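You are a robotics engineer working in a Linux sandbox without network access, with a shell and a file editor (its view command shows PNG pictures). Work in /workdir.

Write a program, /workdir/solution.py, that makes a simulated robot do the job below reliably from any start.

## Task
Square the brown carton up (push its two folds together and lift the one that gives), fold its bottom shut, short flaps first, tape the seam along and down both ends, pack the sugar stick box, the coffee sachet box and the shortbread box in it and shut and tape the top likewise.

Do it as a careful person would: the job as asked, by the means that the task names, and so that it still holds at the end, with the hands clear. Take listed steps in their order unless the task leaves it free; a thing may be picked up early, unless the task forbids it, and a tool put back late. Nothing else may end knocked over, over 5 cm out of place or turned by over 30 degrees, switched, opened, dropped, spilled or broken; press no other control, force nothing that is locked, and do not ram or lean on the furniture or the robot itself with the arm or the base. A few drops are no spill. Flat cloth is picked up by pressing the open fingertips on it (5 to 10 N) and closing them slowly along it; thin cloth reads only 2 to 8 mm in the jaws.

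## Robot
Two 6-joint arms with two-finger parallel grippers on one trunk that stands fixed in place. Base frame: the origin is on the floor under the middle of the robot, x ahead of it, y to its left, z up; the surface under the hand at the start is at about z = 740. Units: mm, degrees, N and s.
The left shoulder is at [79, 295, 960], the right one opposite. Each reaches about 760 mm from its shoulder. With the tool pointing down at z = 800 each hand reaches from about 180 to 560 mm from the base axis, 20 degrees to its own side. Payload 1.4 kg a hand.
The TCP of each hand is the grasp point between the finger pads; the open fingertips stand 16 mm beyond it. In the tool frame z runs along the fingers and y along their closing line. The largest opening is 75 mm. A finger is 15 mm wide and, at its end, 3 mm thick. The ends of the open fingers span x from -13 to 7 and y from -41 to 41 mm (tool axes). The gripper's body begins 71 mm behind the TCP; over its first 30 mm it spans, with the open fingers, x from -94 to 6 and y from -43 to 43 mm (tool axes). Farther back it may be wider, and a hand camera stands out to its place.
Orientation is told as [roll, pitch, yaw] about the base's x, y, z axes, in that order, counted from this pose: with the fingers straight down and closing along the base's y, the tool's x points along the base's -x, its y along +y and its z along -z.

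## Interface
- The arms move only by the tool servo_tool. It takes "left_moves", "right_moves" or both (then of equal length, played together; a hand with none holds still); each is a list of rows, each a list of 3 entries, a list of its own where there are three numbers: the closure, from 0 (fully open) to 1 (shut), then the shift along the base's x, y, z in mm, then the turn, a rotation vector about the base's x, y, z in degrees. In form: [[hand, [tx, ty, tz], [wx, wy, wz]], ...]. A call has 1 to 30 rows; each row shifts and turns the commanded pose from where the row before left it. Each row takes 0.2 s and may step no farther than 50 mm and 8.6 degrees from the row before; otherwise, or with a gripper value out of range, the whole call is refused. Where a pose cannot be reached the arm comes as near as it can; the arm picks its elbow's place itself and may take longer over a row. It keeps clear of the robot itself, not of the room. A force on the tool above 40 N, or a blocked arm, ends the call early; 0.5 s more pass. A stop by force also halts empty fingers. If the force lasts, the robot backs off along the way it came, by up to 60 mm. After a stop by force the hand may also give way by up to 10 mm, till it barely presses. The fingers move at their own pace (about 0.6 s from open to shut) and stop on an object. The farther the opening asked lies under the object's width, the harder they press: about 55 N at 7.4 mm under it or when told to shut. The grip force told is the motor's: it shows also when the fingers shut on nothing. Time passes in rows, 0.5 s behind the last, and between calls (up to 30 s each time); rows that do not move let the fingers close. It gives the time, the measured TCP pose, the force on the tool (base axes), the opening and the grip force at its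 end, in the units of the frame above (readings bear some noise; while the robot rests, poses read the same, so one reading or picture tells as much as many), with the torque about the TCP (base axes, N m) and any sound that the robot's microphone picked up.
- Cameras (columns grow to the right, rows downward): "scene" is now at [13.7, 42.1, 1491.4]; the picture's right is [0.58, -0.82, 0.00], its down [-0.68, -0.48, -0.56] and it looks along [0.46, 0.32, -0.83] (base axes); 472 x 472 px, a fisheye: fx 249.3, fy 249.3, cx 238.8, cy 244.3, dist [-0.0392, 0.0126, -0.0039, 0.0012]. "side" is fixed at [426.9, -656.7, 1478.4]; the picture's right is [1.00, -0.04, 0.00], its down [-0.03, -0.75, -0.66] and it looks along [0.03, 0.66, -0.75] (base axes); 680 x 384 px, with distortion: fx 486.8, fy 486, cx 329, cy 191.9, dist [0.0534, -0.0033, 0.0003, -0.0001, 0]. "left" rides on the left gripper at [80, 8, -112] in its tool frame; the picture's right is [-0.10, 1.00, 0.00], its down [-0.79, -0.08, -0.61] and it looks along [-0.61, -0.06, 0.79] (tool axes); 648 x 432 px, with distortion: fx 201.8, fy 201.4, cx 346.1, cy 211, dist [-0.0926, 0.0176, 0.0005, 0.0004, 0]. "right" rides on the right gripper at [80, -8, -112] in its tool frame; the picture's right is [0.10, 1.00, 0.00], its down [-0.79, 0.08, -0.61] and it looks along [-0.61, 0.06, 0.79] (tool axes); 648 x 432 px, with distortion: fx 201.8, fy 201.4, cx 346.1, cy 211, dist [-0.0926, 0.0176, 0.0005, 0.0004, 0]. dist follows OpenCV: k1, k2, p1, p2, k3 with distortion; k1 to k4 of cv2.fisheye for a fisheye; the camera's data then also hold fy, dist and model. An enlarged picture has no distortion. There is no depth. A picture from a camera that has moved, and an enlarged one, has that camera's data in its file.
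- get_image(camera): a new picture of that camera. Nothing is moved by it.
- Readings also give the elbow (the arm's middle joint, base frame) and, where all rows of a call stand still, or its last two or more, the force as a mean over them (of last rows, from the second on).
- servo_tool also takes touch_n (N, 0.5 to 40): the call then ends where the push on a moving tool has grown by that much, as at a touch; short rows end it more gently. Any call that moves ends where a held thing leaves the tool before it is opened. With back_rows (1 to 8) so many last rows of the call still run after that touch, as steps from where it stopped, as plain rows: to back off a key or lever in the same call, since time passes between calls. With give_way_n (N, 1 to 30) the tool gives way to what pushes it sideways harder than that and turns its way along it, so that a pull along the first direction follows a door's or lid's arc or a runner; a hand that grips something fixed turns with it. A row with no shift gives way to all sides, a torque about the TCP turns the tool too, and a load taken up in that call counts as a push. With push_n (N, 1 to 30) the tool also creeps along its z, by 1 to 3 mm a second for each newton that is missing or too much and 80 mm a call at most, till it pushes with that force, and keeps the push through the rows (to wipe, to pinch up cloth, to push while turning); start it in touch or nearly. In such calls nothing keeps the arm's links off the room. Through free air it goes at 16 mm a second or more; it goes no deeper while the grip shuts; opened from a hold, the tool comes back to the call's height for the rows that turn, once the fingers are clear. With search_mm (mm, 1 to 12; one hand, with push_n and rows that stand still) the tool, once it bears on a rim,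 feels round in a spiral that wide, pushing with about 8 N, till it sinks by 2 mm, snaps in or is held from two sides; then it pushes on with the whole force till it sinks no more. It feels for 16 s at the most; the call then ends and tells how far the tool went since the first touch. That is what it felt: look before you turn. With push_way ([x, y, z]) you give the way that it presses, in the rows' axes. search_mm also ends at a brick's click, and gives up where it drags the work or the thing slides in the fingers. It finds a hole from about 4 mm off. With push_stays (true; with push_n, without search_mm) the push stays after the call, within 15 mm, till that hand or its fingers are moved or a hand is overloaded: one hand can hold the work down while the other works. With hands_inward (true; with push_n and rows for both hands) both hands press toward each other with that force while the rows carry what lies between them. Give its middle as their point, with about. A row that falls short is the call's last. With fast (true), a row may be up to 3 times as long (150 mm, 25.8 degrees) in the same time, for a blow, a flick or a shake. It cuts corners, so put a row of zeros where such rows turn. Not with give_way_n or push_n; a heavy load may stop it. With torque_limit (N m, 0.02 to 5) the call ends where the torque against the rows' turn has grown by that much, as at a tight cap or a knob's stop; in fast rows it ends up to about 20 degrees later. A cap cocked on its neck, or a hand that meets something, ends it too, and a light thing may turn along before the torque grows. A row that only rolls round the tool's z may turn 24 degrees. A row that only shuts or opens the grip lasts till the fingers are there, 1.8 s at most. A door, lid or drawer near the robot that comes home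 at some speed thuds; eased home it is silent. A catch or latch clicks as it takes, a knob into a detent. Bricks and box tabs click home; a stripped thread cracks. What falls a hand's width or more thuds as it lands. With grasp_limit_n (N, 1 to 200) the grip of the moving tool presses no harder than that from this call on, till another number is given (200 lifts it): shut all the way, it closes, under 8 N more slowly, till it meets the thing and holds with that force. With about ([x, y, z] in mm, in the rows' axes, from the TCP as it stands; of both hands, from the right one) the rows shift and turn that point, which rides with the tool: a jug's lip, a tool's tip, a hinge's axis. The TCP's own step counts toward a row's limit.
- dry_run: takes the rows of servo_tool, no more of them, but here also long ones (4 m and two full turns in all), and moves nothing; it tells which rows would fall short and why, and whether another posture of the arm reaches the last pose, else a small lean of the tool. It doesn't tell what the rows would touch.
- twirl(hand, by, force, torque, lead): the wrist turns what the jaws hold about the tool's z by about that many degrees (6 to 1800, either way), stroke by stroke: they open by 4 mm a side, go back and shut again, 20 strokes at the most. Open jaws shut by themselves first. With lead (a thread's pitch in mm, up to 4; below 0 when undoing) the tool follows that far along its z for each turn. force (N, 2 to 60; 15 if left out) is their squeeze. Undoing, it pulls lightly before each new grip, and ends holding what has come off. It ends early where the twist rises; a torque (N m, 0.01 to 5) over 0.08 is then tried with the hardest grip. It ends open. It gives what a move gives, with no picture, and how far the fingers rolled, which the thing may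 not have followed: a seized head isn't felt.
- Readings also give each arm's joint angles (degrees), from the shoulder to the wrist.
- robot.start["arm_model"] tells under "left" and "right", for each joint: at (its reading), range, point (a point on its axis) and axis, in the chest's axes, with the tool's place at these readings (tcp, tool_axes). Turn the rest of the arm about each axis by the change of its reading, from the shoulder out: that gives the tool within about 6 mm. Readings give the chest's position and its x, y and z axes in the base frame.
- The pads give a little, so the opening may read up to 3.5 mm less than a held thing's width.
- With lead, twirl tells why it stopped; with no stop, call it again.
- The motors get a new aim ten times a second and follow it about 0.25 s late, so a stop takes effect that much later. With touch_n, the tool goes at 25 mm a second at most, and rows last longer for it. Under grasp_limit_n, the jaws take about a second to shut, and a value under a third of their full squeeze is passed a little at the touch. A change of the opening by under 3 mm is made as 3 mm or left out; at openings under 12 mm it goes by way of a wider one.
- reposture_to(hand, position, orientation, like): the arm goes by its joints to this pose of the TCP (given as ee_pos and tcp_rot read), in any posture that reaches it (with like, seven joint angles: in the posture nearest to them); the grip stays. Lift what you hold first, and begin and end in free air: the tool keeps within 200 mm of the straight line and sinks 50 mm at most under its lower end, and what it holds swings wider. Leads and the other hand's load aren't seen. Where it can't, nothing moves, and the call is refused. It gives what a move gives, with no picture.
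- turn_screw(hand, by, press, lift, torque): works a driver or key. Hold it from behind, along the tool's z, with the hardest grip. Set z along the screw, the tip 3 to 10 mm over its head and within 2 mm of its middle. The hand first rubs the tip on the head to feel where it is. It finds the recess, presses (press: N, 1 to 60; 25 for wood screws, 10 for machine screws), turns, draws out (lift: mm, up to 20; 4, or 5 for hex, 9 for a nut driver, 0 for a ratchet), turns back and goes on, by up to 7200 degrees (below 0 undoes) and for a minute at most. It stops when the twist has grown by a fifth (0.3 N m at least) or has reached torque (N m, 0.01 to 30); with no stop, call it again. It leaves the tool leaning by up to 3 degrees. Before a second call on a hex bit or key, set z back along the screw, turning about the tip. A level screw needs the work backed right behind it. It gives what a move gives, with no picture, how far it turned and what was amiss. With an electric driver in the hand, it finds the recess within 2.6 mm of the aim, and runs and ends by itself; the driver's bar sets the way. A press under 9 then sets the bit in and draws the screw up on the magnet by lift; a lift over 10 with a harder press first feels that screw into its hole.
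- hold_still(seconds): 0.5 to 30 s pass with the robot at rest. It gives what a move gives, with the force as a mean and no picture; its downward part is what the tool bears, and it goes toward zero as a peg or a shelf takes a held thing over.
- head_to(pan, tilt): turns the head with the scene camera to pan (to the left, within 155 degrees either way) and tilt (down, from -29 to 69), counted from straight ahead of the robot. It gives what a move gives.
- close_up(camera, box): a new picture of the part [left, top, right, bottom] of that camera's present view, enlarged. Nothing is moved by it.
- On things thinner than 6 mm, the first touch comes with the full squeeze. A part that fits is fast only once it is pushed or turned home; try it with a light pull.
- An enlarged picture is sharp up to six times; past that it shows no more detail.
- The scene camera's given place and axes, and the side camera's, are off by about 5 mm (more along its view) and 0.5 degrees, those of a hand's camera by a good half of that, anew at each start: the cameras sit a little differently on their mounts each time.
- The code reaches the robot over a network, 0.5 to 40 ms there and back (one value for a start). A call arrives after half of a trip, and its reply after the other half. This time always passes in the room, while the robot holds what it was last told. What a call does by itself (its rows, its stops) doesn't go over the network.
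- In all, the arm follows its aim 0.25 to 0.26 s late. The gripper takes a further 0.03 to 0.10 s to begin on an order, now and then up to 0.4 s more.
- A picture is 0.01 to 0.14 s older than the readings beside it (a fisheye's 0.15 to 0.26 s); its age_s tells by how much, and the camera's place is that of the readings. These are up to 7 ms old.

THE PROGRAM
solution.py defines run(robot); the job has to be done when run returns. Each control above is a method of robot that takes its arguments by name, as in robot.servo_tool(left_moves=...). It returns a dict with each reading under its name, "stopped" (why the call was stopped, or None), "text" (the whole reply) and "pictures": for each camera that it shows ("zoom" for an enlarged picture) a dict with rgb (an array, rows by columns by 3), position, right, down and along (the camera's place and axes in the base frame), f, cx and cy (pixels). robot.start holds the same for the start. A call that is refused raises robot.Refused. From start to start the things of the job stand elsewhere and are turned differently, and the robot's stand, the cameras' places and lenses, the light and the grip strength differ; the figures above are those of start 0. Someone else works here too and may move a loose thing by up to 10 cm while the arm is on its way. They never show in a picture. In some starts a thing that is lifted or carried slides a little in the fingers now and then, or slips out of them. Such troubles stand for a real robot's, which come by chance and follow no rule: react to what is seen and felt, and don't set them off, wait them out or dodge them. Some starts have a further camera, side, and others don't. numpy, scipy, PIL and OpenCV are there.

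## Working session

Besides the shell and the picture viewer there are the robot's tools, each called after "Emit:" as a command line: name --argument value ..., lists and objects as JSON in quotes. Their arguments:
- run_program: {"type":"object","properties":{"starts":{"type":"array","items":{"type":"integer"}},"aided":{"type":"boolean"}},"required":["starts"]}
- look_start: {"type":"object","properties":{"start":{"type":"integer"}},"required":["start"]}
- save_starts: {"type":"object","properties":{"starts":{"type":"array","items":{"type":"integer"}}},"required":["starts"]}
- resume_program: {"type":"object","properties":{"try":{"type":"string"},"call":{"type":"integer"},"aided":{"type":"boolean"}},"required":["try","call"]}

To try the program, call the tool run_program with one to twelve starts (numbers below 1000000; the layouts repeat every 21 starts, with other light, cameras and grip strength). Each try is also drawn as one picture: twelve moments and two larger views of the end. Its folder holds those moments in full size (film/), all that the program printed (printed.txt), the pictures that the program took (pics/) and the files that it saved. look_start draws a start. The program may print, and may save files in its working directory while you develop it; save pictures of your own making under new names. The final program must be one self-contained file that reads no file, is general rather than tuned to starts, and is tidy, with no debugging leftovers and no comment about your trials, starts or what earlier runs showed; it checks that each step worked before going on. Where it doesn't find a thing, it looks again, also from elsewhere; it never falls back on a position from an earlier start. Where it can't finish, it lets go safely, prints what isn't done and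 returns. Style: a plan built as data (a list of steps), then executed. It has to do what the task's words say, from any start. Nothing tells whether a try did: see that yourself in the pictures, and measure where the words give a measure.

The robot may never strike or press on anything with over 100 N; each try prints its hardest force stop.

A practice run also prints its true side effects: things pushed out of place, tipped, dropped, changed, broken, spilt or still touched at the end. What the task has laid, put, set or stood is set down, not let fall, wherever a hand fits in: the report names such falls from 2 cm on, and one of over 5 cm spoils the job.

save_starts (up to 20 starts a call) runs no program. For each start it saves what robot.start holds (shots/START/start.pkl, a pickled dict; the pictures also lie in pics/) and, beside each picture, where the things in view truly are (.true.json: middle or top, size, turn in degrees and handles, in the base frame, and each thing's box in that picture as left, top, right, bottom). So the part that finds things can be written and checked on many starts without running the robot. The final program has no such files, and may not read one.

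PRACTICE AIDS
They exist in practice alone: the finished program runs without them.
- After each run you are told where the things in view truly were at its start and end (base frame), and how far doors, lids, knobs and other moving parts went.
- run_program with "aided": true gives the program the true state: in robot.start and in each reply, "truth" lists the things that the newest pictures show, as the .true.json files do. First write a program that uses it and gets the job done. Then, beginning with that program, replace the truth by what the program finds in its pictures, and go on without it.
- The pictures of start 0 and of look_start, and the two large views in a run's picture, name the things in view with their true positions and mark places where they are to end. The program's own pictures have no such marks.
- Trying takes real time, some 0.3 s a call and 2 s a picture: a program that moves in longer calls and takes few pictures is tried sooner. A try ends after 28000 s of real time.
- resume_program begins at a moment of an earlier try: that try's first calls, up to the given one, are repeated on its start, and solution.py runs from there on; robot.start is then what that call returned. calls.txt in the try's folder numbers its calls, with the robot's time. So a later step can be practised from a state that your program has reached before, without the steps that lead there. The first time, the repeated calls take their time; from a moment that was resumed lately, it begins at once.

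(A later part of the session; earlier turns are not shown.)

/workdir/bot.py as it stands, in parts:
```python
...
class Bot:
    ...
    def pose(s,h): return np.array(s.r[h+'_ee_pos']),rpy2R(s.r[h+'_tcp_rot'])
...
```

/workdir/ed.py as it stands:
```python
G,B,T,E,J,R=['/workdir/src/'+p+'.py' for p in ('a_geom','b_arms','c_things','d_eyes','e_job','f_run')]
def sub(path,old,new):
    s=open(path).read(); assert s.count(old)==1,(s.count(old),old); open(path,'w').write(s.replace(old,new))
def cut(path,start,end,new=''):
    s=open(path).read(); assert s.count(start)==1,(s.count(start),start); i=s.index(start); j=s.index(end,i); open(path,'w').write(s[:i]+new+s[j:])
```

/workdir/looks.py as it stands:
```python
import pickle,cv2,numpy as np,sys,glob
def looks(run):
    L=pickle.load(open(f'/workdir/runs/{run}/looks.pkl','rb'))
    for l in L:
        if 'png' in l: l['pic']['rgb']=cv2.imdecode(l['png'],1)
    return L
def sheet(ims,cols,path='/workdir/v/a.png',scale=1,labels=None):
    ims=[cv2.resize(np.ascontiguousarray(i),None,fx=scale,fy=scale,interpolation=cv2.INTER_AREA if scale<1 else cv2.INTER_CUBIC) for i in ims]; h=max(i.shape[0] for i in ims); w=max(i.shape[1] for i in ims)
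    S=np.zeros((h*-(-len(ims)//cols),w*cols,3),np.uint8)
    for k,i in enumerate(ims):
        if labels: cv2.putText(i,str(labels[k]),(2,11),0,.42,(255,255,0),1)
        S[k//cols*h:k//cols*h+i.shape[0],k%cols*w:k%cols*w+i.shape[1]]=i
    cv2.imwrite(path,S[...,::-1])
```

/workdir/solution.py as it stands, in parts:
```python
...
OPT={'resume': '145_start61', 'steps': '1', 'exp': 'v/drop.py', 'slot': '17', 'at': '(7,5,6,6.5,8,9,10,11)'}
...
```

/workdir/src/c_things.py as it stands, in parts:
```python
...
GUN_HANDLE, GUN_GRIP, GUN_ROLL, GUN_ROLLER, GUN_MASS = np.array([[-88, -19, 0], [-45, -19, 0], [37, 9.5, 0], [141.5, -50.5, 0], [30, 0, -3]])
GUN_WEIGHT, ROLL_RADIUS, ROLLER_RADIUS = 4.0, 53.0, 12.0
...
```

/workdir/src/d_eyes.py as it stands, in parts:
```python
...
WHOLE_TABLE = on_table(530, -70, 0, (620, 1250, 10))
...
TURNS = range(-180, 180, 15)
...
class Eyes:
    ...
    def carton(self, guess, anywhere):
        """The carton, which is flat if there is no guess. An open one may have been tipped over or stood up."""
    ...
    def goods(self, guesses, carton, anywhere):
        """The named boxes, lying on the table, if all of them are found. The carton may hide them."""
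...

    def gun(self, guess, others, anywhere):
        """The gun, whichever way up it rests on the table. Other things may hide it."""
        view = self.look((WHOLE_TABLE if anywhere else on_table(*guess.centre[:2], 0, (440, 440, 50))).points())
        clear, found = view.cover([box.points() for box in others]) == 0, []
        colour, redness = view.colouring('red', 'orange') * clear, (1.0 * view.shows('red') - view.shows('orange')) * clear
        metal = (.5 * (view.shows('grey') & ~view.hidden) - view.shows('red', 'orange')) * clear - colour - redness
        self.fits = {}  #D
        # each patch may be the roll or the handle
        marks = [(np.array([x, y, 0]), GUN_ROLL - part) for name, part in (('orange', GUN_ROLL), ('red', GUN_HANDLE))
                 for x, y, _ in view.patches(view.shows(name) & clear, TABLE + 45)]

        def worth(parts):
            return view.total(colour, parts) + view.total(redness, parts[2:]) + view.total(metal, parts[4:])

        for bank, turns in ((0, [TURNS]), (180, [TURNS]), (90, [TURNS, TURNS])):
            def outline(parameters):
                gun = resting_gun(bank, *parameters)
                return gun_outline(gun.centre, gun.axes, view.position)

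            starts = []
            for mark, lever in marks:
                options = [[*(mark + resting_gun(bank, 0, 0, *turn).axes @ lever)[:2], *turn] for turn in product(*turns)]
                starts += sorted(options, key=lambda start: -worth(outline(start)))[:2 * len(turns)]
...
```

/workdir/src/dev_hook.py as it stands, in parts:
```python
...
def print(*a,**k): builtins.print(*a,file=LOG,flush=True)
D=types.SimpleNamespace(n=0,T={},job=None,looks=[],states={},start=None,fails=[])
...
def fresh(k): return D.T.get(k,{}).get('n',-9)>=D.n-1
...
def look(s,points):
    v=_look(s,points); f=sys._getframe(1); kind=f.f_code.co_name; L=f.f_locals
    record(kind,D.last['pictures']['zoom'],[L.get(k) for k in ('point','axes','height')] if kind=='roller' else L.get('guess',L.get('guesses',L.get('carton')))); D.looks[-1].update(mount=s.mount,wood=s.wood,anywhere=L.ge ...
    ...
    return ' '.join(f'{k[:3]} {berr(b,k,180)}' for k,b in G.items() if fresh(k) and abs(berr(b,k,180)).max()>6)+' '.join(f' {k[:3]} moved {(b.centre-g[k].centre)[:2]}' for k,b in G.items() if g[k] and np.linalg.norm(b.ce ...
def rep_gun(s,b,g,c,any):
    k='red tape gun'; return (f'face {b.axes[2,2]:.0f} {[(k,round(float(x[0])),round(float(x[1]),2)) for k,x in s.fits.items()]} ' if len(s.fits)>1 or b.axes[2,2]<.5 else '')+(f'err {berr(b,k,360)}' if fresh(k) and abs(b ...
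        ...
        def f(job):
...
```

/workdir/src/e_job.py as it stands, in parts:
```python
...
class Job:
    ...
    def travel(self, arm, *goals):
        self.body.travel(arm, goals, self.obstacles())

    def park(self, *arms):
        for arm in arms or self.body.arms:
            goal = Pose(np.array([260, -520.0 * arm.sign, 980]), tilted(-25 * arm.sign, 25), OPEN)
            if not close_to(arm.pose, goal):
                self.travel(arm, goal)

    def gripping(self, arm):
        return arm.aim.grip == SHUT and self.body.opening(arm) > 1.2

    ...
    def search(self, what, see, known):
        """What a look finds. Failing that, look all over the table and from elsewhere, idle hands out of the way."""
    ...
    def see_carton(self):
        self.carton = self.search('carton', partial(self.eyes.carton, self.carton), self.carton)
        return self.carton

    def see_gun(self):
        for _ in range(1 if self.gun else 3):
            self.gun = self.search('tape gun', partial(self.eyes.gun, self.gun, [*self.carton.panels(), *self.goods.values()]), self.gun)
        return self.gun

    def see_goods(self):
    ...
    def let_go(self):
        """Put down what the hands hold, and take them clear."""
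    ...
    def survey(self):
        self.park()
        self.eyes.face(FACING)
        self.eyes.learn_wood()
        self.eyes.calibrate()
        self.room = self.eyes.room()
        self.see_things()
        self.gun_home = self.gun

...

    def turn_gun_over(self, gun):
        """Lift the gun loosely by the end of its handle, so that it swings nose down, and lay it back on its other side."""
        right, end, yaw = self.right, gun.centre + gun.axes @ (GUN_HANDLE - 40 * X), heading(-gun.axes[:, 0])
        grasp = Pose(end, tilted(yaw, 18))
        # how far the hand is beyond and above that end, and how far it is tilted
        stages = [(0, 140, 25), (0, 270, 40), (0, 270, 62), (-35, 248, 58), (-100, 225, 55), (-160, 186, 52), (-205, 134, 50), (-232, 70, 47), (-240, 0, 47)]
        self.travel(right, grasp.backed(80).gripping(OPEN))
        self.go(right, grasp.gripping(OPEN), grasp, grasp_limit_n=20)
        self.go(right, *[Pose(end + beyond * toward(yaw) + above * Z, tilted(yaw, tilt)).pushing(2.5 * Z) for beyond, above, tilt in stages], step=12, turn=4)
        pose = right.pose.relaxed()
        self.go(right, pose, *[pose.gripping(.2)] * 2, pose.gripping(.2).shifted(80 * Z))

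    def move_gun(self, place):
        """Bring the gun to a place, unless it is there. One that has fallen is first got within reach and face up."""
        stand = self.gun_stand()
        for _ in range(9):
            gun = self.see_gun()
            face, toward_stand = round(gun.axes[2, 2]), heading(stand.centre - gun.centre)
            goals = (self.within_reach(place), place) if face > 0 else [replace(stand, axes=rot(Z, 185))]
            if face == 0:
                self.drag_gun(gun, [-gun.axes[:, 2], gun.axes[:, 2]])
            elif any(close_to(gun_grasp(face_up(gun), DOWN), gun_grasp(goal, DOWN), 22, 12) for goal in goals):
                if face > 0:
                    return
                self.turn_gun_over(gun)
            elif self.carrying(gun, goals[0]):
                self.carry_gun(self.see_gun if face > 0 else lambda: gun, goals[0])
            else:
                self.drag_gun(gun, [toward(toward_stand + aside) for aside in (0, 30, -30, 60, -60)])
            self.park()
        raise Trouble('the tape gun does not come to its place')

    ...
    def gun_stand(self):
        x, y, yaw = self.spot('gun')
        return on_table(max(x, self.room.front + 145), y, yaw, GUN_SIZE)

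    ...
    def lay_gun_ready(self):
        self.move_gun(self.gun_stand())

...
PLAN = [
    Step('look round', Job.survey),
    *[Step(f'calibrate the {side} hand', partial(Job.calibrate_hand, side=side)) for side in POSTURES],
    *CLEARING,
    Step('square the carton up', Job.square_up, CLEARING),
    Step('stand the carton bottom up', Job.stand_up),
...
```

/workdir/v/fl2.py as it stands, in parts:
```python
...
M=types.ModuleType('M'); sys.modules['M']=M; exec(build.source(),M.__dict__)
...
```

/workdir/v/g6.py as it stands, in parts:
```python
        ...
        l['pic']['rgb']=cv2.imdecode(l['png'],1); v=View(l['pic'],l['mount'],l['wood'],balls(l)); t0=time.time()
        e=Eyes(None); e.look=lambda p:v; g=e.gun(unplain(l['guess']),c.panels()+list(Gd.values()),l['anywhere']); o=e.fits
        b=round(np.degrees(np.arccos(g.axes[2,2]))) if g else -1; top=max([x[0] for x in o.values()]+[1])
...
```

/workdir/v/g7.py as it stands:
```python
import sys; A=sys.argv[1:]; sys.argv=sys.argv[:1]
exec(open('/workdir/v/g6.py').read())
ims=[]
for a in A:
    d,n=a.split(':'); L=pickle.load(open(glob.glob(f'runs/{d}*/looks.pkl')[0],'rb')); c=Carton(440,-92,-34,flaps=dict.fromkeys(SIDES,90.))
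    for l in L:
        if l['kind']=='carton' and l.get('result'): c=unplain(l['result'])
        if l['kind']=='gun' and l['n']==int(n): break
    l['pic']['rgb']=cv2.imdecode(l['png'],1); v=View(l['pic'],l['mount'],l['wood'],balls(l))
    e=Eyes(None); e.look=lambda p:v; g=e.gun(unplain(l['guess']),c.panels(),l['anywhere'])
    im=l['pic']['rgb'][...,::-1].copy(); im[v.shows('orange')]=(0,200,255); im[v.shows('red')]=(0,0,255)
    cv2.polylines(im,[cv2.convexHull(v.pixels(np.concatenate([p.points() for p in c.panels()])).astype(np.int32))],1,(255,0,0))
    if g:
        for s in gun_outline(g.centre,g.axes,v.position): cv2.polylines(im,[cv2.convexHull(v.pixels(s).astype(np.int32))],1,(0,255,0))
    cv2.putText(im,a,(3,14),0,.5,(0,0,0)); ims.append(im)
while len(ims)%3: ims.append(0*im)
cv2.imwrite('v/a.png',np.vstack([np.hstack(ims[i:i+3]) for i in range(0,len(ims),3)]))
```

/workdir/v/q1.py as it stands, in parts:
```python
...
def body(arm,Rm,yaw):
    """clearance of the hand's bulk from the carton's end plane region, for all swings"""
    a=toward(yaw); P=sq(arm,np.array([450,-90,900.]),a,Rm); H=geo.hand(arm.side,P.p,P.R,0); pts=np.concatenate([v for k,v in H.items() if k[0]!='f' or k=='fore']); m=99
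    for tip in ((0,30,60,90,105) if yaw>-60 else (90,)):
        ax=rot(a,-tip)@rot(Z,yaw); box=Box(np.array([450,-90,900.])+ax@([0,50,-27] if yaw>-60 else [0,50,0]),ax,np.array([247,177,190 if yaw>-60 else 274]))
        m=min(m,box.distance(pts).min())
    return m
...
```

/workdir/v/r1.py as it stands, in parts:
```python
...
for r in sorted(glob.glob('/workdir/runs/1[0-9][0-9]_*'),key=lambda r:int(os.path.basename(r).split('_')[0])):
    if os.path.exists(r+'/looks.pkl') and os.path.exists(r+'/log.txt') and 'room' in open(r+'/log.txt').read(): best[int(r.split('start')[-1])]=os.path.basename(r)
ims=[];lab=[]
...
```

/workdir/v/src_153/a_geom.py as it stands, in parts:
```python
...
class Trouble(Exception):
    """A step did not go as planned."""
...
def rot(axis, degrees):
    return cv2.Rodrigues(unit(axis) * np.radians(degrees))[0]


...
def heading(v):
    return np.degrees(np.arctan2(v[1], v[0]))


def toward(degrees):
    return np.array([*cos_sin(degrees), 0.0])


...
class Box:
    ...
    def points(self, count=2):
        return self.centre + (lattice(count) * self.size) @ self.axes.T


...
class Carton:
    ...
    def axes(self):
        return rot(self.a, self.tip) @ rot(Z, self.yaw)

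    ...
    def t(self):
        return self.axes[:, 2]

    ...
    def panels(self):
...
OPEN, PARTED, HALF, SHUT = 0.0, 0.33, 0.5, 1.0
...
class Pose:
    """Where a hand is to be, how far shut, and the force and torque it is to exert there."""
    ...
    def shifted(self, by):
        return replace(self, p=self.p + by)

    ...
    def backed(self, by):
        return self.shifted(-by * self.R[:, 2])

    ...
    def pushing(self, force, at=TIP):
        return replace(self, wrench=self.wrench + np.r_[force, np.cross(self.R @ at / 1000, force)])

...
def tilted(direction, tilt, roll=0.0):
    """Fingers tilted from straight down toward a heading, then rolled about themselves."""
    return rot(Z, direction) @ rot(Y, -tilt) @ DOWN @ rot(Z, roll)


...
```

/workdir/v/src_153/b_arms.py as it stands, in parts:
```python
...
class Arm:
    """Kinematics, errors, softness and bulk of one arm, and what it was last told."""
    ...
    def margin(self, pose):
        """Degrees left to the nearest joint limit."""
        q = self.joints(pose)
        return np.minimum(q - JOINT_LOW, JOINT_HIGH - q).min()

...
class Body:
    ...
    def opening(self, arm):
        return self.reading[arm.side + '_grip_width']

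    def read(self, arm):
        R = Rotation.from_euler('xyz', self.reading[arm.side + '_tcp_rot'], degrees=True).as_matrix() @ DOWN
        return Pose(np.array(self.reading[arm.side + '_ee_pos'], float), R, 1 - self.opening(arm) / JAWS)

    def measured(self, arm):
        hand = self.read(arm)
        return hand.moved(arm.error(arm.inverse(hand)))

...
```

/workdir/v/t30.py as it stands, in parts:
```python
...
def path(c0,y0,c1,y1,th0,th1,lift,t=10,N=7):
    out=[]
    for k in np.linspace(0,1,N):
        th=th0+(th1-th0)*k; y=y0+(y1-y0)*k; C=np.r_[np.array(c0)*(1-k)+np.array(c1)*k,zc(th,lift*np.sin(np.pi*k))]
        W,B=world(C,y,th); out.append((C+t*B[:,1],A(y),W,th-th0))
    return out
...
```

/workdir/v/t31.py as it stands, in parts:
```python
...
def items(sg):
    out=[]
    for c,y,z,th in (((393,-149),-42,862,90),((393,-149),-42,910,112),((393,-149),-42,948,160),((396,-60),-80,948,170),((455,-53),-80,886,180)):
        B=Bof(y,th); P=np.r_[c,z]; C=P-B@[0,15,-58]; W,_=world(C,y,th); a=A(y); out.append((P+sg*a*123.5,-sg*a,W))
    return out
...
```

```bash
cd /workdir && cat src/a_geom.py
```

```text
"""Square a flat carton up, tape its bottom, pack three boxes in it and tape its top."""
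import re
from collections import Counter
from collections.abc import Callable
from contextlib import suppress
from dataclasses import dataclass, field, replace
from functools import cache, cached_property, partial
from itertools import product

import cv2
import numpy as np
from scipy.linalg import block_diag
from scipy.optimize import least_squares, minimize
from scipy.spatial.transform import Rotation

X, Y, Z = np.eye(3)
TABLE = 740.0


class Trouble(Exception):
    """A step did not go as planned."""


class Slipped(Trouble):
    """A held thing left the fingers."""


# ---------------------------------------------------------------- geometry

def cos_sin(degrees):
    return np.cos(np.radians(degrees)), np.sin(np.radians(degrees))


def unit(v):
    return np.asarray(v, float) / np.linalg.norm(v)


def rot(axis, degrees):
    return cv2.Rodrigues(unit(axis) * np.radians(degrees))[0]


def turn_between(start, end):
    """Rotation vector in degrees that takes one orientation to another."""
    return Rotation.from_matrix(end @ start.T).as_rotvec(degrees=True)


def turned(vector):
    return cv2.Rodrigues(np.radians(np.asarray(vector, float)))[0]


def heading(v):
    return np.degrees(np.arctan2(v[1], v[0]))


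def toward(degrees):
    return np.array([*cos_sin(degrees), 0.0])


def wrapped(degrees, period=360):
    return (degrees + period / 2) % period - period / 2


def lookup(x, table):
    """Interpolate the further columns of a table at x in its first column."""
    table = np.array(table, float)
    return [np.interp(x, table[:, 0], column) for column in table.T[1:]]


@cache
def lattice(count):
    return np.stack(np.meshgrid(*[np.linspace(-.5, .5, count)] * 3), -1).reshape(-1, 3)


@dataclass
class Box:
    centre: np.ndarray
    axes: np.ndarray
    size: np.ndarray

    def distance(self, points):
        d = abs((points - self.centre) @ self.axes) - np.asarray(self.size) / 2
        return np.linalg.norm(np.maximum(d, 0), axis=-1) + np.minimum(d.max(-1), 0)

    def points(self, count=2):
        return self.centre + (lattice(count) * self.size) @ self.axes.T


# ---------------------------------------------------------------- the carton

LENGTH, WIDTH, BOARD, FLAP = 240.0, 170.0, 3.5, 86.0
LONG_HINGE, SHORT_HINGE = 51.0, 47.0
SIDES = ('left', 'right', 'front', 'back')


@dataclass
class Flap:
    hinge: np.ndarray
    up: np.ndarray
    inward: np.ndarray

    def along(self, angle):
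        c, s = cos_sin(angle)
        return self.up * c + self.inward * s

    def outward(self, angle):
        c, s = cos_sin(angle)
        return self.up * s - self.inward * c


@dataclass
class Carton:
    """The carton as the robot faces it: a runs to the right, n from front to back, t to the end worked on."""
    x: float
    y: float
    yaw: float
    tip: float = 0.0
    corner: float = 90.0
    floored: bool = False
    flaps: dict = field(default_factory=lambda: dict.fromkeys(SIDES, 0.0))
    taped: bool = False

    @property
    def a(self):
        return toward(self.yaw)

    @cached_property
    def axes(self):
        return rot(self.a, self.tip) @ rot(Z, self.yaw)

    @property
    def n(self):
        return self.axes[:, 1]

    @property
    def t(self):
        return self.axes[:, 2]

    @property
    def foot(self):
        """How far the carton reaches from its middle toward its other end."""
        return LONG_HINGE + (BOARD / 2 if self.floored else FLAP)

    @cached_property
    def centre(self):
        c, s = cos_sin(self.tip)
        half = WIDTH / 2 * cos_sin(self.corner)[1] + BOARD
        return np.array([self.x, self.y, TABLE + self.foot * abs(c) + half * abs(s)])

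    def standing_at(self, point):
        return replace(self, x=point[0], y=point[1])

    def between(self, other, share):
        """This carton, some share of the way to the place of another."""
        return replace(self, **{key: getattr(self, key) * (1 - share) + getattr(other, key) * share for key in ('x', 'y', 'yaw', 'tip')})

    def near(self, other, distance, angle):
        return np.hypot(self.x - other.x, self.y - other.y) < distance and abs(self.yaw - other.yaw) < angle

    def at(self, u=0.0, n=0.0, t=0.0):
        return self.centre + self.axes @ [u, n, t]

    def on_top(self, u=0.0, n=0.0, above=0.0):
        return self.at(u, n, LONG_HINGE + BOARD / 2 + above)

    def tumbled(self):
        """The other ways in which the carton may have come to rest."""
        if self.taped and not self.floored:
            return [Carton(self.x, self.y, self.yaw, 90, floored=True)]
        if self.corner < 30 or any(self.flaps.values()):
            return []
        bottom_up = Carton(self.x, self.y, self.yaw, flaps=dict.fromkeys(SIDES, 90.0), taped=True)
        return [replace(self, tip=90 - self.tip)] + [bottom_up] * (self.floored and self.tip == 90)

    def flap(self, side, end=1):
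        a, n, t = self.axes.T
        c, s = cos_sin(self.corner)
        across, sign = a * c + n * s, 1 if side in ('right', 'back') else -1
        if side in ('left', 'right'):
            hinge, inward = sign * LENGTH / 2 * a + end * SHORT_HINGE * t, sign * (n * c - a * s)
        else:
            hinge, inward = sign * WIDTH / 2 * across + end * LONG_HINGE * t, -sign * n
        return Flap(self.centre + hinge - inward * BOARD / 2, end * t, inward)

    def panels(self):
        boxes = []
        for side in SIDES:
            span, half = (WIDTH, SHORT_HINGE) if side in ('left', 'right') else (LENGTH, LONG_HINGE)
            top = self.flap(side)
            hinge = np.cross(top.up, top.inward)
            parts = [(top, 0, -2 * half, span), (top, self.flaps[side], FLAP, span - 6),
                     (self.flap(side, -1), 90 * self.floored, FLAP, span - 6)]
            for flap, angle, reach, breadth in parts:
                along, out = flap.along(angle), flap.outward(angle)
                boxes.append(Box(flap.hinge + along * reach / 2, np.array([hinge, along, out]).T,
                                 np.array([breadth, abs(reach), BOARD])))
        return boxes


# ---------------------------------------------------------------- the hands

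DOWN = np.diag([-1.0, 1.0, -1.0])
TIP = np.array([0.0, 0.0, 16.0])
OPEN, PARTED, HALF, SHUT = 0.0, 0.33, 0.5, 1.0
JAWS = 75.0


@dataclass
class Pose:
    """Where a hand is to be, how far shut, and the force and torque it is to exert there."""
    p: np.ndarray
    R: np.ndarray
    grip: float = SHUT
    wrench: np.ndarray = field(default_factory=lambda: np.zeros(6))

    def shifted(self, by):
        return replace(self, p=self.p + by)

    def moved(self, twist):
        return replace(self, p=self.p + twist[:3], R=turned(twist[3:]) @ self.R)

    def backed(self, by):
        return self.shifted(-by * self.R[:, 2])

    def gripping(self, grip):
        return replace(self, grip=grip)

    def pushing(self, force, at=TIP):
        return replace(self, wrench=self.wrench + np.r_[force, np.cross(self.R @ at / 1000, force)])

    def relaxed(self):
        return replace(self, wrench=np.zeros(6))


def pointing(z, x):
    z = unit(z)
    x = unit(x - z * (x @ z))
    return np.c_[x, np.cross(z, x), z]


def tilted(direction, tilt, roll=0.0):
    """Fingers tilted from straight down toward a heading, then rolled about themselves."""
    return rot(Z, direction) @ rot(Y, -tilt) @ DOWN @ rot(Z, roll)


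def placed(point, R, spot=TIP, grip=SHUT):
    """The pose that has a spot of the hand at a point."""
    return Pose(point - R @ spot, R, grip)


def finger_outline(lengths):
    share = (16 - np.array(lengths, float)) / 81
    return np.array([[x, y, 16 - 81 * k] for k in share for x in (-8 - 86 * k, 7 - k) for y in (-3 - 6 * k, 3 + 6 * k)])


FINGERS = finger_outline(np.linspace(16, -40, 29))
FINGERTIP = finger_outline([16, 10])


def touching(point, direction, R):
    """Shut fingertips just touching a surface at a point, coming along a direction."""
    pose = placed(point, R, np.array([0, 0, 13.0]))
    return pose.shifted(-direction * ((pose.p + FINGERTIP @ R.T - point) @ direction).max())


def pinching(flap, angle, offset, slant, radius=62):
    """Jaws astride a flap, offset along its hinge and slanted along it (a vector as long as the angle)."""
    c, s = cos_sin(np.linalg.norm(slant))
    along, way = flap.along(angle), unit(slant)
    return Pose(flap.hinge + radius * along + offset, pointing(way * s - along * c, -way * c - along * s))


def pressing(flap, angle, radius, offset, R, force=0.0, gap=0.0, grip=SHUT):
    """Fingers on the outside of a flap; the force is that which it would take near the flap's rim."""
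    along, out = flap.along(angle), flap.outward(angle)
    pose = placed(flap.hinge + radius * along + offset, R, TIP, grip)
    outline = FINGERS + np.sign(FINGERS) * Y * JAWS * (1 - grip) / 2
    points = pose.p + outline @ R.T - flap.hinge
    heights = np.where(points @ along < FLAP, points @ out, np.inf)
    first = heights.argmin()
    return pose.shifted(out * (1 + gap - heights[first])).pushing(-out * force * 72 / (points[first] @ along), outline[first])
```

```bash
cd /workdir && for f in runs/1[0-5]*/log.txt; do grep -H "left the fingers" $f | grep '!!' | cut -c1-150; done | awk -F: '{print $0}' | sed 's#runs/##; s#/log.txt##' | tail -50; ls -d runs/1[0-5]* | wc -l
```

```text
119_start1:  !! 206 ['rest_gun:1688', 'f:1922'] the held thing has left the fingers
122_start10:  !! 518 ['bend:1103', 'crease:1108'] the held thing has left the fingers
122_start10:  !! 607 ['bend:1103', 'crease:1108'] the held thing has left the fingers
122_start10:  !! 636 ['bend:1103', 'crease:1108'] the held thing has left the fingers
124_start12:  !! 104 ['fold_right_flap:1561', 'f:1941'] the held thing has left the fingers
127_start4:  !! 323 ['rest_gun:1837', 'f:2080'] the held thing has left the fingers
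130_start17:  !! 676 ['rest_gun:1861', 'f:2104'] the held thing has left the fingers
134_start23:  !! 257 ['lift_gun:1851', 'f:2153'] the held thing has left the fingers
152_start61:  !! 528 ['experiment:2301', 'f:2273'] the held thing has left the fingers
156_start61:  !! 352 ['experiment:2379', 'f:2349'] the held thing has left the fingers
158_start61:  !! 376 ['turn_gun_over:1821', 'w:2374'] the held thing has left the fingers
145
```

```bash
cd /workdir && for r in 119_start1:206 127_start4:323 130_start17:676 134_start23:257; do d=${r%%:*}; n=${r##*:}; echo == $d; awk -v n=$n '$1>=n-4 && $1<=n+2' runs/$d/track.txt | sed 's/sug.*| l/| l/' | cut -c1-170; done; for d in runs/144_start6[013]; do echo $d; cat $d/printed.txt | head; done; ls -d runs/1[2-5]* | while read d; do n=$(wc -l < $d/calls.txt); [ $n -gt 520 ] && echo -n "$(basename $d) "; done
```

```text
== 119_start1
202 servo tape_seam | (438,-90) yaw -35 l92 r90 f90 b90 | red[258,30,1005]-35 | l[444,90,975]0 r[223,45,1028]22
203 servo travel<travel<park | (438,-90) yaw -35 l92 r90 f90 b90 | red[258,30,1005]-34 | l[264,519,979]75 r[223,45,1028]22
204 servo travel<travel<rest_gun | (438,-90) yaw -35 l92 r90 f90 b90 | red[447,-130,1100]105 | l[263,520,979]75 r[464,-157,1137]22
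205 servo travel<travel<rest_gun | (438,-90) yaw -35 l92 r90 f90 b90 | red[448,-424,856]59 | l[263,520,979]75 r[442,-471,860]22
206 servo rest_gun | (438,-90) yaw -35 l92 r90 f90 b90 | red[468,-467,769]32 | l[263,519,979]75 r[450,-468,834]0
207 get_i post_mortem | (438,-90) yaw -35 l92 r90 f90 b90 | red[468,-467,769]32 | l[263,519,979]75 r[450,-468,834]0
208 close post_mortem | (438,-90) yaw -35 l92 r90 f90 b90 | red[468,-467,769]32 | l[263,519,979]75 r[450,-468,834]0
== 127_start4
319 servo draw<tape_seam | (442,-88) yaw -35 l90 r90 f90 b90 | red[272,30,1010]-37 | l[446,4,936]0 r[246,52,1036]22
320 servo tape_seam | (442,-88) yaw -35 l90 r90 f90 b90 | red[272,30,1010]-37 | l[447,88,980]0 r[246,52,1036]22
321 servo travel<travel<park | (442,-88) yaw -35 l90 r90 f90 b90 | red[272,30,1010]-37 | l[262,518,985]75 r[246,52,1037]22
322 servo travel<travel<rest_gun | (442,-88) yaw -35 l90 r90 f90 b90 | red[429,-99,1101]108 | l[262,518,984]75 r[452,-128,1133]22
323 servo travel<travel<rest_gun | (442,-88) yaw -35 l90 r90 f90 b90 | red[491,-482,771]31 | l[262,518,984]75 r[451,-467,871]0 heard: thud
324 get_i post_mortem | (442,-88) yaw -35 l90 r90 f90 b90? | red[491,-482,771]31 | l[262,518,984]75 r[451,-467,871]0
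325 close post_mortem | (442,-88) yaw -35 l90 r90 f90 b90? | red[491,-482,770]31 | l[262,518,984]75 r[451,-467,871]0
== 130_start17
672 servo draw<tape_seam | (460,-94) yaw -36 l90 r90 f90 b90 | red[278,9,985]-32 | l[439,8,928]0 r[238,30,1006]22
673 servo tape_seam | (460,-94) yaw -36 l90 r90 f90 b90 | red[278,9,985]-33 | l[437,90,979]0 r[238,30,1006]22
674 servo travel<travel<park | (460,-94) yaw -36 l90 r90 f90 b90 | red[278,10,986]-32 | l[260,525,983]75 r[238,30,1006]22
675 servo travel<travel<rest_gun | (460,-94) yaw -36 l90 r90 f90 b90 | red[401,-403,968]76 | l[260,525,983]75 r[401,-436,995]22 heard: snap
676 servo travel<travel<rest_gun | (460,-94) yaw -36 l90 r90 f90 b90? | red[480,-561,769]83 | l[260,525,983]75 r[350,-500,986]0
677 get_i post_mortem | (460,-94) yaw -36 l90 r90 f90 b90? | red[480,-561,769]83 | l[260,525,983]75 r[350,-500,986]0
678 close post_mortem | (460,-94) yaw -36 l90 r90 f90 b90? | red[480,-561,769]83 | l[260,525,983]75 r[350,-500,986]0
== 134_start23
253 servo take_gun<lift_gun | (437,-88) yaw -36 l90 r90 f90 b90 | red[459,-430,769]55 | l[362,-32,943]50 r[449,-474,774]74
254 servo take_gun<lift_gun | (437,-88) yaw -36 l90 r90 f90 b90 | red[458,-430,769]55 | l[362,-32,943]50 r[449,-474,774]22
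255 servo lift_gun | (437,-88) yaw -36 l90 r90 f90 b90 | red[457,-429,849]55 | l[362,-32,943]50 r[447,-472,856]22
256 servo travel<travel<lift_gun | (444,-94) yaw -36 l89 r90 f77 b79 | red[457,-429,849]55 | l[371,-40,959]51 r[506,-396,1022]0
257 servo travel<travel<lift_gun | (445,-94) yaw -35 l90 r90 f90 b90 | red[457,-429,849]55? | l[368,-38,941]50 r[506,-396,1022]0
258 get_i post_mortem | (445,-94) yaw -35 l90 r90 f90 b90 | red[457,-429,849]55? | l[368,-38,941]50 r[506,-396,1022]0
259 close post_mortem | (445,-94) yaw -35 l90 r90 f90 b90 | red[457,-429,849]55? | l[368,-38,941]50 r[506,-396,1022]0
runs/144_start60
Could not take the tape gun to the bottom: the gun has slid in the fingers.
The carton is packed and taped.
runs/144_start61
Could not lay the tape gun beside the bottom: the held thing has left the fingers.
Could not lay the tape gun ready: the right hand cannot reach [ 870. -690.  824.].
Could not lay the tape gun ready: the right hand cannot reach [ 869. -690.  824.].
Could not lay the tape gun ready: the right hand cannot reach [ 869. -690.  824.].
Could not lay the tape gun ready: the right hand cannot reach [ 869. -690.  824.].
Could not lay the tape gun ready: the right hand cannot reach [ 869. -690.  824.].
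Not done: lay the tape gun ready, fold the left top flap, fold the right top flap, fold the long top flaps, hold the top shut, take the tape gun to the top, tape the top, lay the tape gun beside the top, see that the top is taped, put the tape gun back.
runs/144_start63
Could not take the tape gun to the top: the held thing has left the fingers.
Could not see that the top is taped: 20 mm of the seam are bare.
The carton is packed and taped.
122_start10 122_start4 122_start5 127_start10 127_start12 127_start13 127_start4 130_start11 130_start12 130_start15 130_start16 130_start17 131_start12 132_start12 133_start12 133_start17 133_start18 133_start19 133_start20 134_start21 134_start23 134_start26 134_start27 134_start35 134_start40 138_start28 138_start32 140_start38 142_start43 142_start45 142_start46 142_start50 142_start51 142_start56 143_start52 143_start55 143_start57 143_start58 143_start59 144_start60 144_start62 144_start63 144_start64 144_start65 145_start60 145_start61 152_start61 153_start68 153_start70 153_start71 153_start72 153_start77 153_start80 154_start66 154_start67 154_start69 154_start73 154_start74 154_start75 158_start61 
```

```bash
cd /workdir && cat ed.py build.py && cat > v/m3.py <<'E'
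exec(open('/workdir/v/fl2.py').read().split('out=[]')[0])
globals().update({k:v for k,v in M.__dict__.items() if not k.startswith('__')})
r=Arm('right')
for x,y in ((455+128,-422),(455+90,-422),(385+128,-490),(385+90,-490),(485+128,-422)):
  print('end',x,y)
  for beyond,above in ((0,0),(0,140),(0,275),(-40,275),(-80,275),(-100,215),(-170,170),(-215,110),(-245,0)):
    ok=[t for t in range(0,100,5) if r.margin(Pose(np.array([x+beyond,y,769.+above]),tilted(5,t)))>6]
    print('  ',beyond,above,ok[:1],ok[-1:])
E
python3 v/m3.py
```

```text
G,B,T,E,J,R=['/workdir/src/'+p+'.py' for p in ('a_geom','b_arms','c_things','d_eyes','e_job','f_run')]
def sub(path,old,new):
    s=open(path).read(); assert s.count(old)==1,(s.count(old),old); open(path,'w').write(s.replace(old,new))
def cut(path,start,end,new=''):
    s=open(path).read(); assert s.count(start)==1,(s.count(start),start); i=s.index(start); j=s.index(end,i); open(path,'w').write(s[:i]+new+s[j:])
import sys
parts=['a_geom','b_arms','c_things','d_eyes','e_job']
def source(extra=()):
    import os
    return ''.join(open(f'/workdir/src/{p}.py').read() for p in parts+list(extra) if os.path.exists(f'/workdir/src/{p}.py'))
if __name__=='__main__':
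    # build.py final | build.py dev [k=v ...]
    if sys.argv[1]=='final': s=''.join(l for l in source(['f_run']).splitlines(True) if not l.rstrip().endswith('#D'))
    else: s=source(['f_run'])+'\n\nOPT='+repr(dict(a.split('=',1) for a in sys.argv[2:]))+'\n'+open('/workdir/src/dev_hook.py').read()
    open('/workdir/solution.py','w').write(s)
    for a in sys.argv[2:]:
        if a.startswith('exp='): open('/workdir/solution.py','a').write('\n'+open(a[4:]).read())
end 583 -422
   0 0 [15] [80]
   0 140 [25] [90]
   0 275 [40] [95]
   -40 275 [35] [95]
   -80 275 [25] [95]
   -100 215 [15] [95]
   -170 170 [0] [85]
   -215 110 [0] [80]
   -245 0 [0] [65]
end 545 -422
   0 0 [5] [75]
   0 140 [15] [90]
   0 275 [35] [95]
   -40 275 [25] [95]
   -80 275 [20] [95]
   -100 215 [10] [95]
   -170 170 [0] [85]
   -215 110 [0] [70]
   -245 0 [0] [55]
end 513 -490
   0 0 [5] [80]
   0 140 [15] [90]
   0 275 [35] [95]
   -40 275 [25] [95]
   -80 275 [20] [95]
   -100 215 [10] [95]
   -170 170 [0] [85]
   -215 110 [0] [85]
   -245 0 [0] [80]
end 475 -490
   0 0 [0] [75]
   0 140 [5] [90]
   0 275 [25] [95]
   -40 275 [25] [95]
   -80 275 [20] [95]
   -100 215 [5] [90]
   -170 170 [0] [85]
   -215 110 [0] [80]
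   -245 0 [0] [80]
end 613 -422
   0 0 [25] [85]
   0 140 [30] [95]
   0 275 [45] [95]
   -40 275 [40] [95]
   -80 275 [30] [95]
   -100 215 [20] [95]
   -170 170 [0] [90]
   -215 110 [0] [80]
   -245 0 [0] [65]
```

```bash
cd /workdir && cat > v/ed15.py <<'E'
import sys; sys.path.insert(0,'/workdir')
from ed import *
cut(J,"    def turn_gun_over(self, gun):","    def move_gun(self, place):",'''    def turn_gun_over(self, gun):
        """Lift the gun loosely by the end of its handle, so that it hangs; swing its nose out, and lay it down on its other side."""
        right, end, yaw = self.right, gun.centre + gun.axes @ (GUN_HANDLE - 40 * X), heading(-gun.axes[:, 0])

        def holding(short, above, tilt):
            return Pose(end - short * toward(yaw) + above * Z, tilted(yaw, tilt)).pushing(GUN_WEIGHT * min(above / 250, 1) * Z)

        self.travel(right, holding(0, 0, 18).backed(80).gripping(OPEN))
        self.go(right, holding(0, 0, 18).gripping(OPEN), holding(0, 0, 18), grasp_limit_n=20)
        self.go(right, holding(20, 140, 25), holding(50, 280, 35), step=12, turn=4)
        self.go(right, *[holding(50, 280, tilt) for tilt in (35, 35, 35, 80)], turn=4, grasp_limit_n=200)
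        self.go(right, *[holding(*stage) for stage in ((100, 220, 76), (160, 175, 68), (208, 115, 58), (236, 55, 51), (245, 0, 47))], step=12, turn=4)
        self.go(right, *[right.pose.gripping(.2)] * 2, right.pose.gripping(.2).shifted(80 * Z))

''')
sub(J,'''        for _ in range(1 if self.gun else 3):
            self.gun = self.search('tape gun', partial(self.eyes.gun, self.gun, [*self.carton.panels(), *self.goods.values()]), self.gun)
        return self.gun
''','''        """A gun that may have fallen is looked at again and again, each time more closely."""
        others, fallen = [*self.carton.panels(), *self.goods.values()], self.gun is None
        for _ in range(3 if fallen else 1):
            self.gun = self.search('tape gun', partial(self.eyes.gun, self.gun, others, fallen), self.gun)
        return self.gun
''')
sub(J,'''            self.park()
        raise Trouble('the tape gun does not come to its place')''','''            self.park()
            self.gun = self.gun if face > 0 else None
        raise Trouble('the tape gun does not come to its place')''')
sub(E,'''    def gun(self, guess, others, anywhere):
        """The gun, whichever way up it rests on the table. Other things may hide it."""''','''    def gun(self, guess, others, fallen, anywhere):
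        """The gun, face up on the table or, if it may have fallen, any way up. Other things may hide it."""''')
sub(E,"for bank, turns in ((0, [TURNS]), (180, [TURNS]), (90, [TURNS, TURNS])):","for bank, turns in [(0, [TURNS])] + [(180, [TURNS]), (90, [TURNS, TURNS])] * fallen:")
sub('/workdir/src/dev_hook.py',"def rep_gun(s,b,g,c,any):","def rep_gun(s,b,g,c,fallen,any):")
E
python3 v/ed15.py; sed -i "s/c.panels()+list(Gd.values()),l\['anywhere'\]/c.panels()+list(Gd.values()),True,l['anywhere']/" v/g6.py; sed -i "s/c.panels(),l\['anywhere'\]/c.panels(),True,l['anywhere']/" v/g7.py
cat > v/flip.py <<'E'
def experiment(job):
    right=job.right
    def gunstate():
        job.eyes.look(WHOLE_TABLE.points()); t=D.T['red tape gun']; return f"{np.array(t['centre']).round()} yaw {t['yaw']} tilt {t['tilt']} fresh {fresh('red tape gun')}"
    for name in ('drag_gun','turn_gun_over','carry_gun'):
        def w(s,*a,f=getattr(type(job),name),name=name):
            f(s,*a); print('    ',D.n,name,gunstate())
        setattr(type(job),name,w)
    go=job.go
    def go2(*a,**k):
        go(*a,**k)
        if sys._getframe(1).f_code.co_name=='turn_gun_over': print('        ',D.n,gunstate(),job.body.measured(right).p.round(),(job.body.measured(right).p-right.pose.p).round(),job.body.opening(right))
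    job.go=go2
    for k in range(int(OPT['n'])):
        try:
            job.move_gun(replace(job.gun_stand(),axes=rot(Z,185)))
            job.turn_gun_over(job.see_gun()); job.park(); job.gun=None
        except Trouble as e: print('   FAIL',e,gunstate()); job.let_go(); job.gun=None
        for _ in range(2):
            try: job.see_carton(); job.lay_gun_ready(); print('   back',gunstate()); break
            except Trouble as e: print('   FAIL',e,gunstate()); job.let_go()
        else: raise SystemExit
    raise SystemExit
PLAN[int(OPT['slot'])].action=experiment
E
python3 build.py dev resume=145_start61 steps=1 exp=v/flip.py slot=17 n=2
```

```text
(no output)
```

Emit:
resume_program --try "145_start61" --call 346 --aided true

```text
start 61: the program ran to its end; ended at 1041 s after 171 calls; force stops 0; side effects: none; picture: runs/159_start61/film.png
truly, at the start (base frame, mm): brown carton middle [459.0, -134.0, 742.0], turned -69.0 degrees; sugar stick box middle [308.0, 67.0, 758.0], turned 102.0 degrees; brown carton inside top [418.0, -150.0, 828.0], turned -69.0 degrees; coffee sachet box middle [484.0, 119.0, 760.0], turned -74.0 degrees; shortbread box middle [437.0, 260.0, 757.0], turned -154.0 degrees; brown carton front bottom flap middle [372.0, -167.0, 742.0], turned to 0.0 degrees (shut 90.0, open 0.0); brown carton left bottom flap middle [363.0, -133.0, 749.0], turned to 0.0 degrees (shut 90.0, open 0.0); brown carton back bottom flap middle [433.0, -326.0, 752.0], turned to 0.0 degrees (shut 90.0, open 0.0); brown carton left wall middle [447.0, -101.0, 749.0], turned to 2.0 degrees (shut 90.0, open 0.0); brown carton back wall middle [520.0, -292.0, 752.0], turned to 178.0 degrees (shut 90.0, open 0.0); brown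 carton front top flap middle [547.0, -100.0, 742.0], turned to 0.0 degrees (shut 90.0, open 0.0); brown carton left top flap middle [531.0, -69.0, 749.0], turned to 0.0 degrees (shut 90.0, open 0.0); brown carton back top flap middle [608.0, -259.0, 752.0], turned to 0.0 degrees (shut 90.0, open 0.0); red tape gun middle [474.0, -510.0, 769.0], turned 14.0 degrees; leaflet middle [795.0, -278.0, 873.0], turned -90.0 degrees
truly, at the end (base frame, mm): brown carton middle [389.0, -162.0, 876.0], turned -34.0 degrees; sugar stick box middle [290.0, 174.0, 758.0], turned 90.0 degrees; brown carton inside top [437.0, -90.0, 921.0], turned -34.0 degrees; coffee sachet box middle [489.0, 150.0, 760.0], turned -46.0 degrees; shortbread box middle [437.0, 260.0, 757.0], turned -154.0 degrees; red tape gun middle [461.0, -425.0, 769.0], turned 54.0 degrees; brown carton front bottom flap middle [413.0, -126.0, 927.0], turned to 90.1 degrees (shut 90.0, open 0.0); brown carton front top flap middle [389.0, -161.0, 783.0], turned to 0.9 degrees (shut 90.0, open 0.0)
truly, parts that move: brown carton front bottom flap turns from 90 (shut) to 0 (open) degrees: 0 at the start, 0 to 90.1 on the way, 90.1 at the end; brown carton left bottom flap turns from 90 (shut) to 0 (open) degrees: 0 at the start, 0 to 90 on the way, 90 at the end; brown carton back bottom flap turns from 90 (shut) to 0 (open) degrees: 0 at the start, 0 to 90.2 on the way, 90.2 at the end; brown carton left wall turns from 90 (shut) to 0 (open) degrees: 2 at the start, 2 to 88.2 on the way, 88.2 at the end; brown carton back wall turns from 90 (shut) to 0 (open) degrees: 178 at the start, 91.8 to 178 on the way, 91.8 at the end; brown carton front top flap turns from 90 (shut) to 0 (open) degrees: 0 at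 the start, 0 to 0.9 on the way, 0.9 at the end; brown carton left top flap turns from 90 (shut) to 0 (open) degrees: 0 at the start, 0 to 0 on the way, -0 at the end; brown carton back top flap turns from 90 (shut) to 0 (open) degrees: 0 at the start, 0 to 0.2 on the way, 0.2 at the end
0 troubles |    back [ 461. -425.  769.] yaw 54.0 tilt 0 fresh  | stops 0
```

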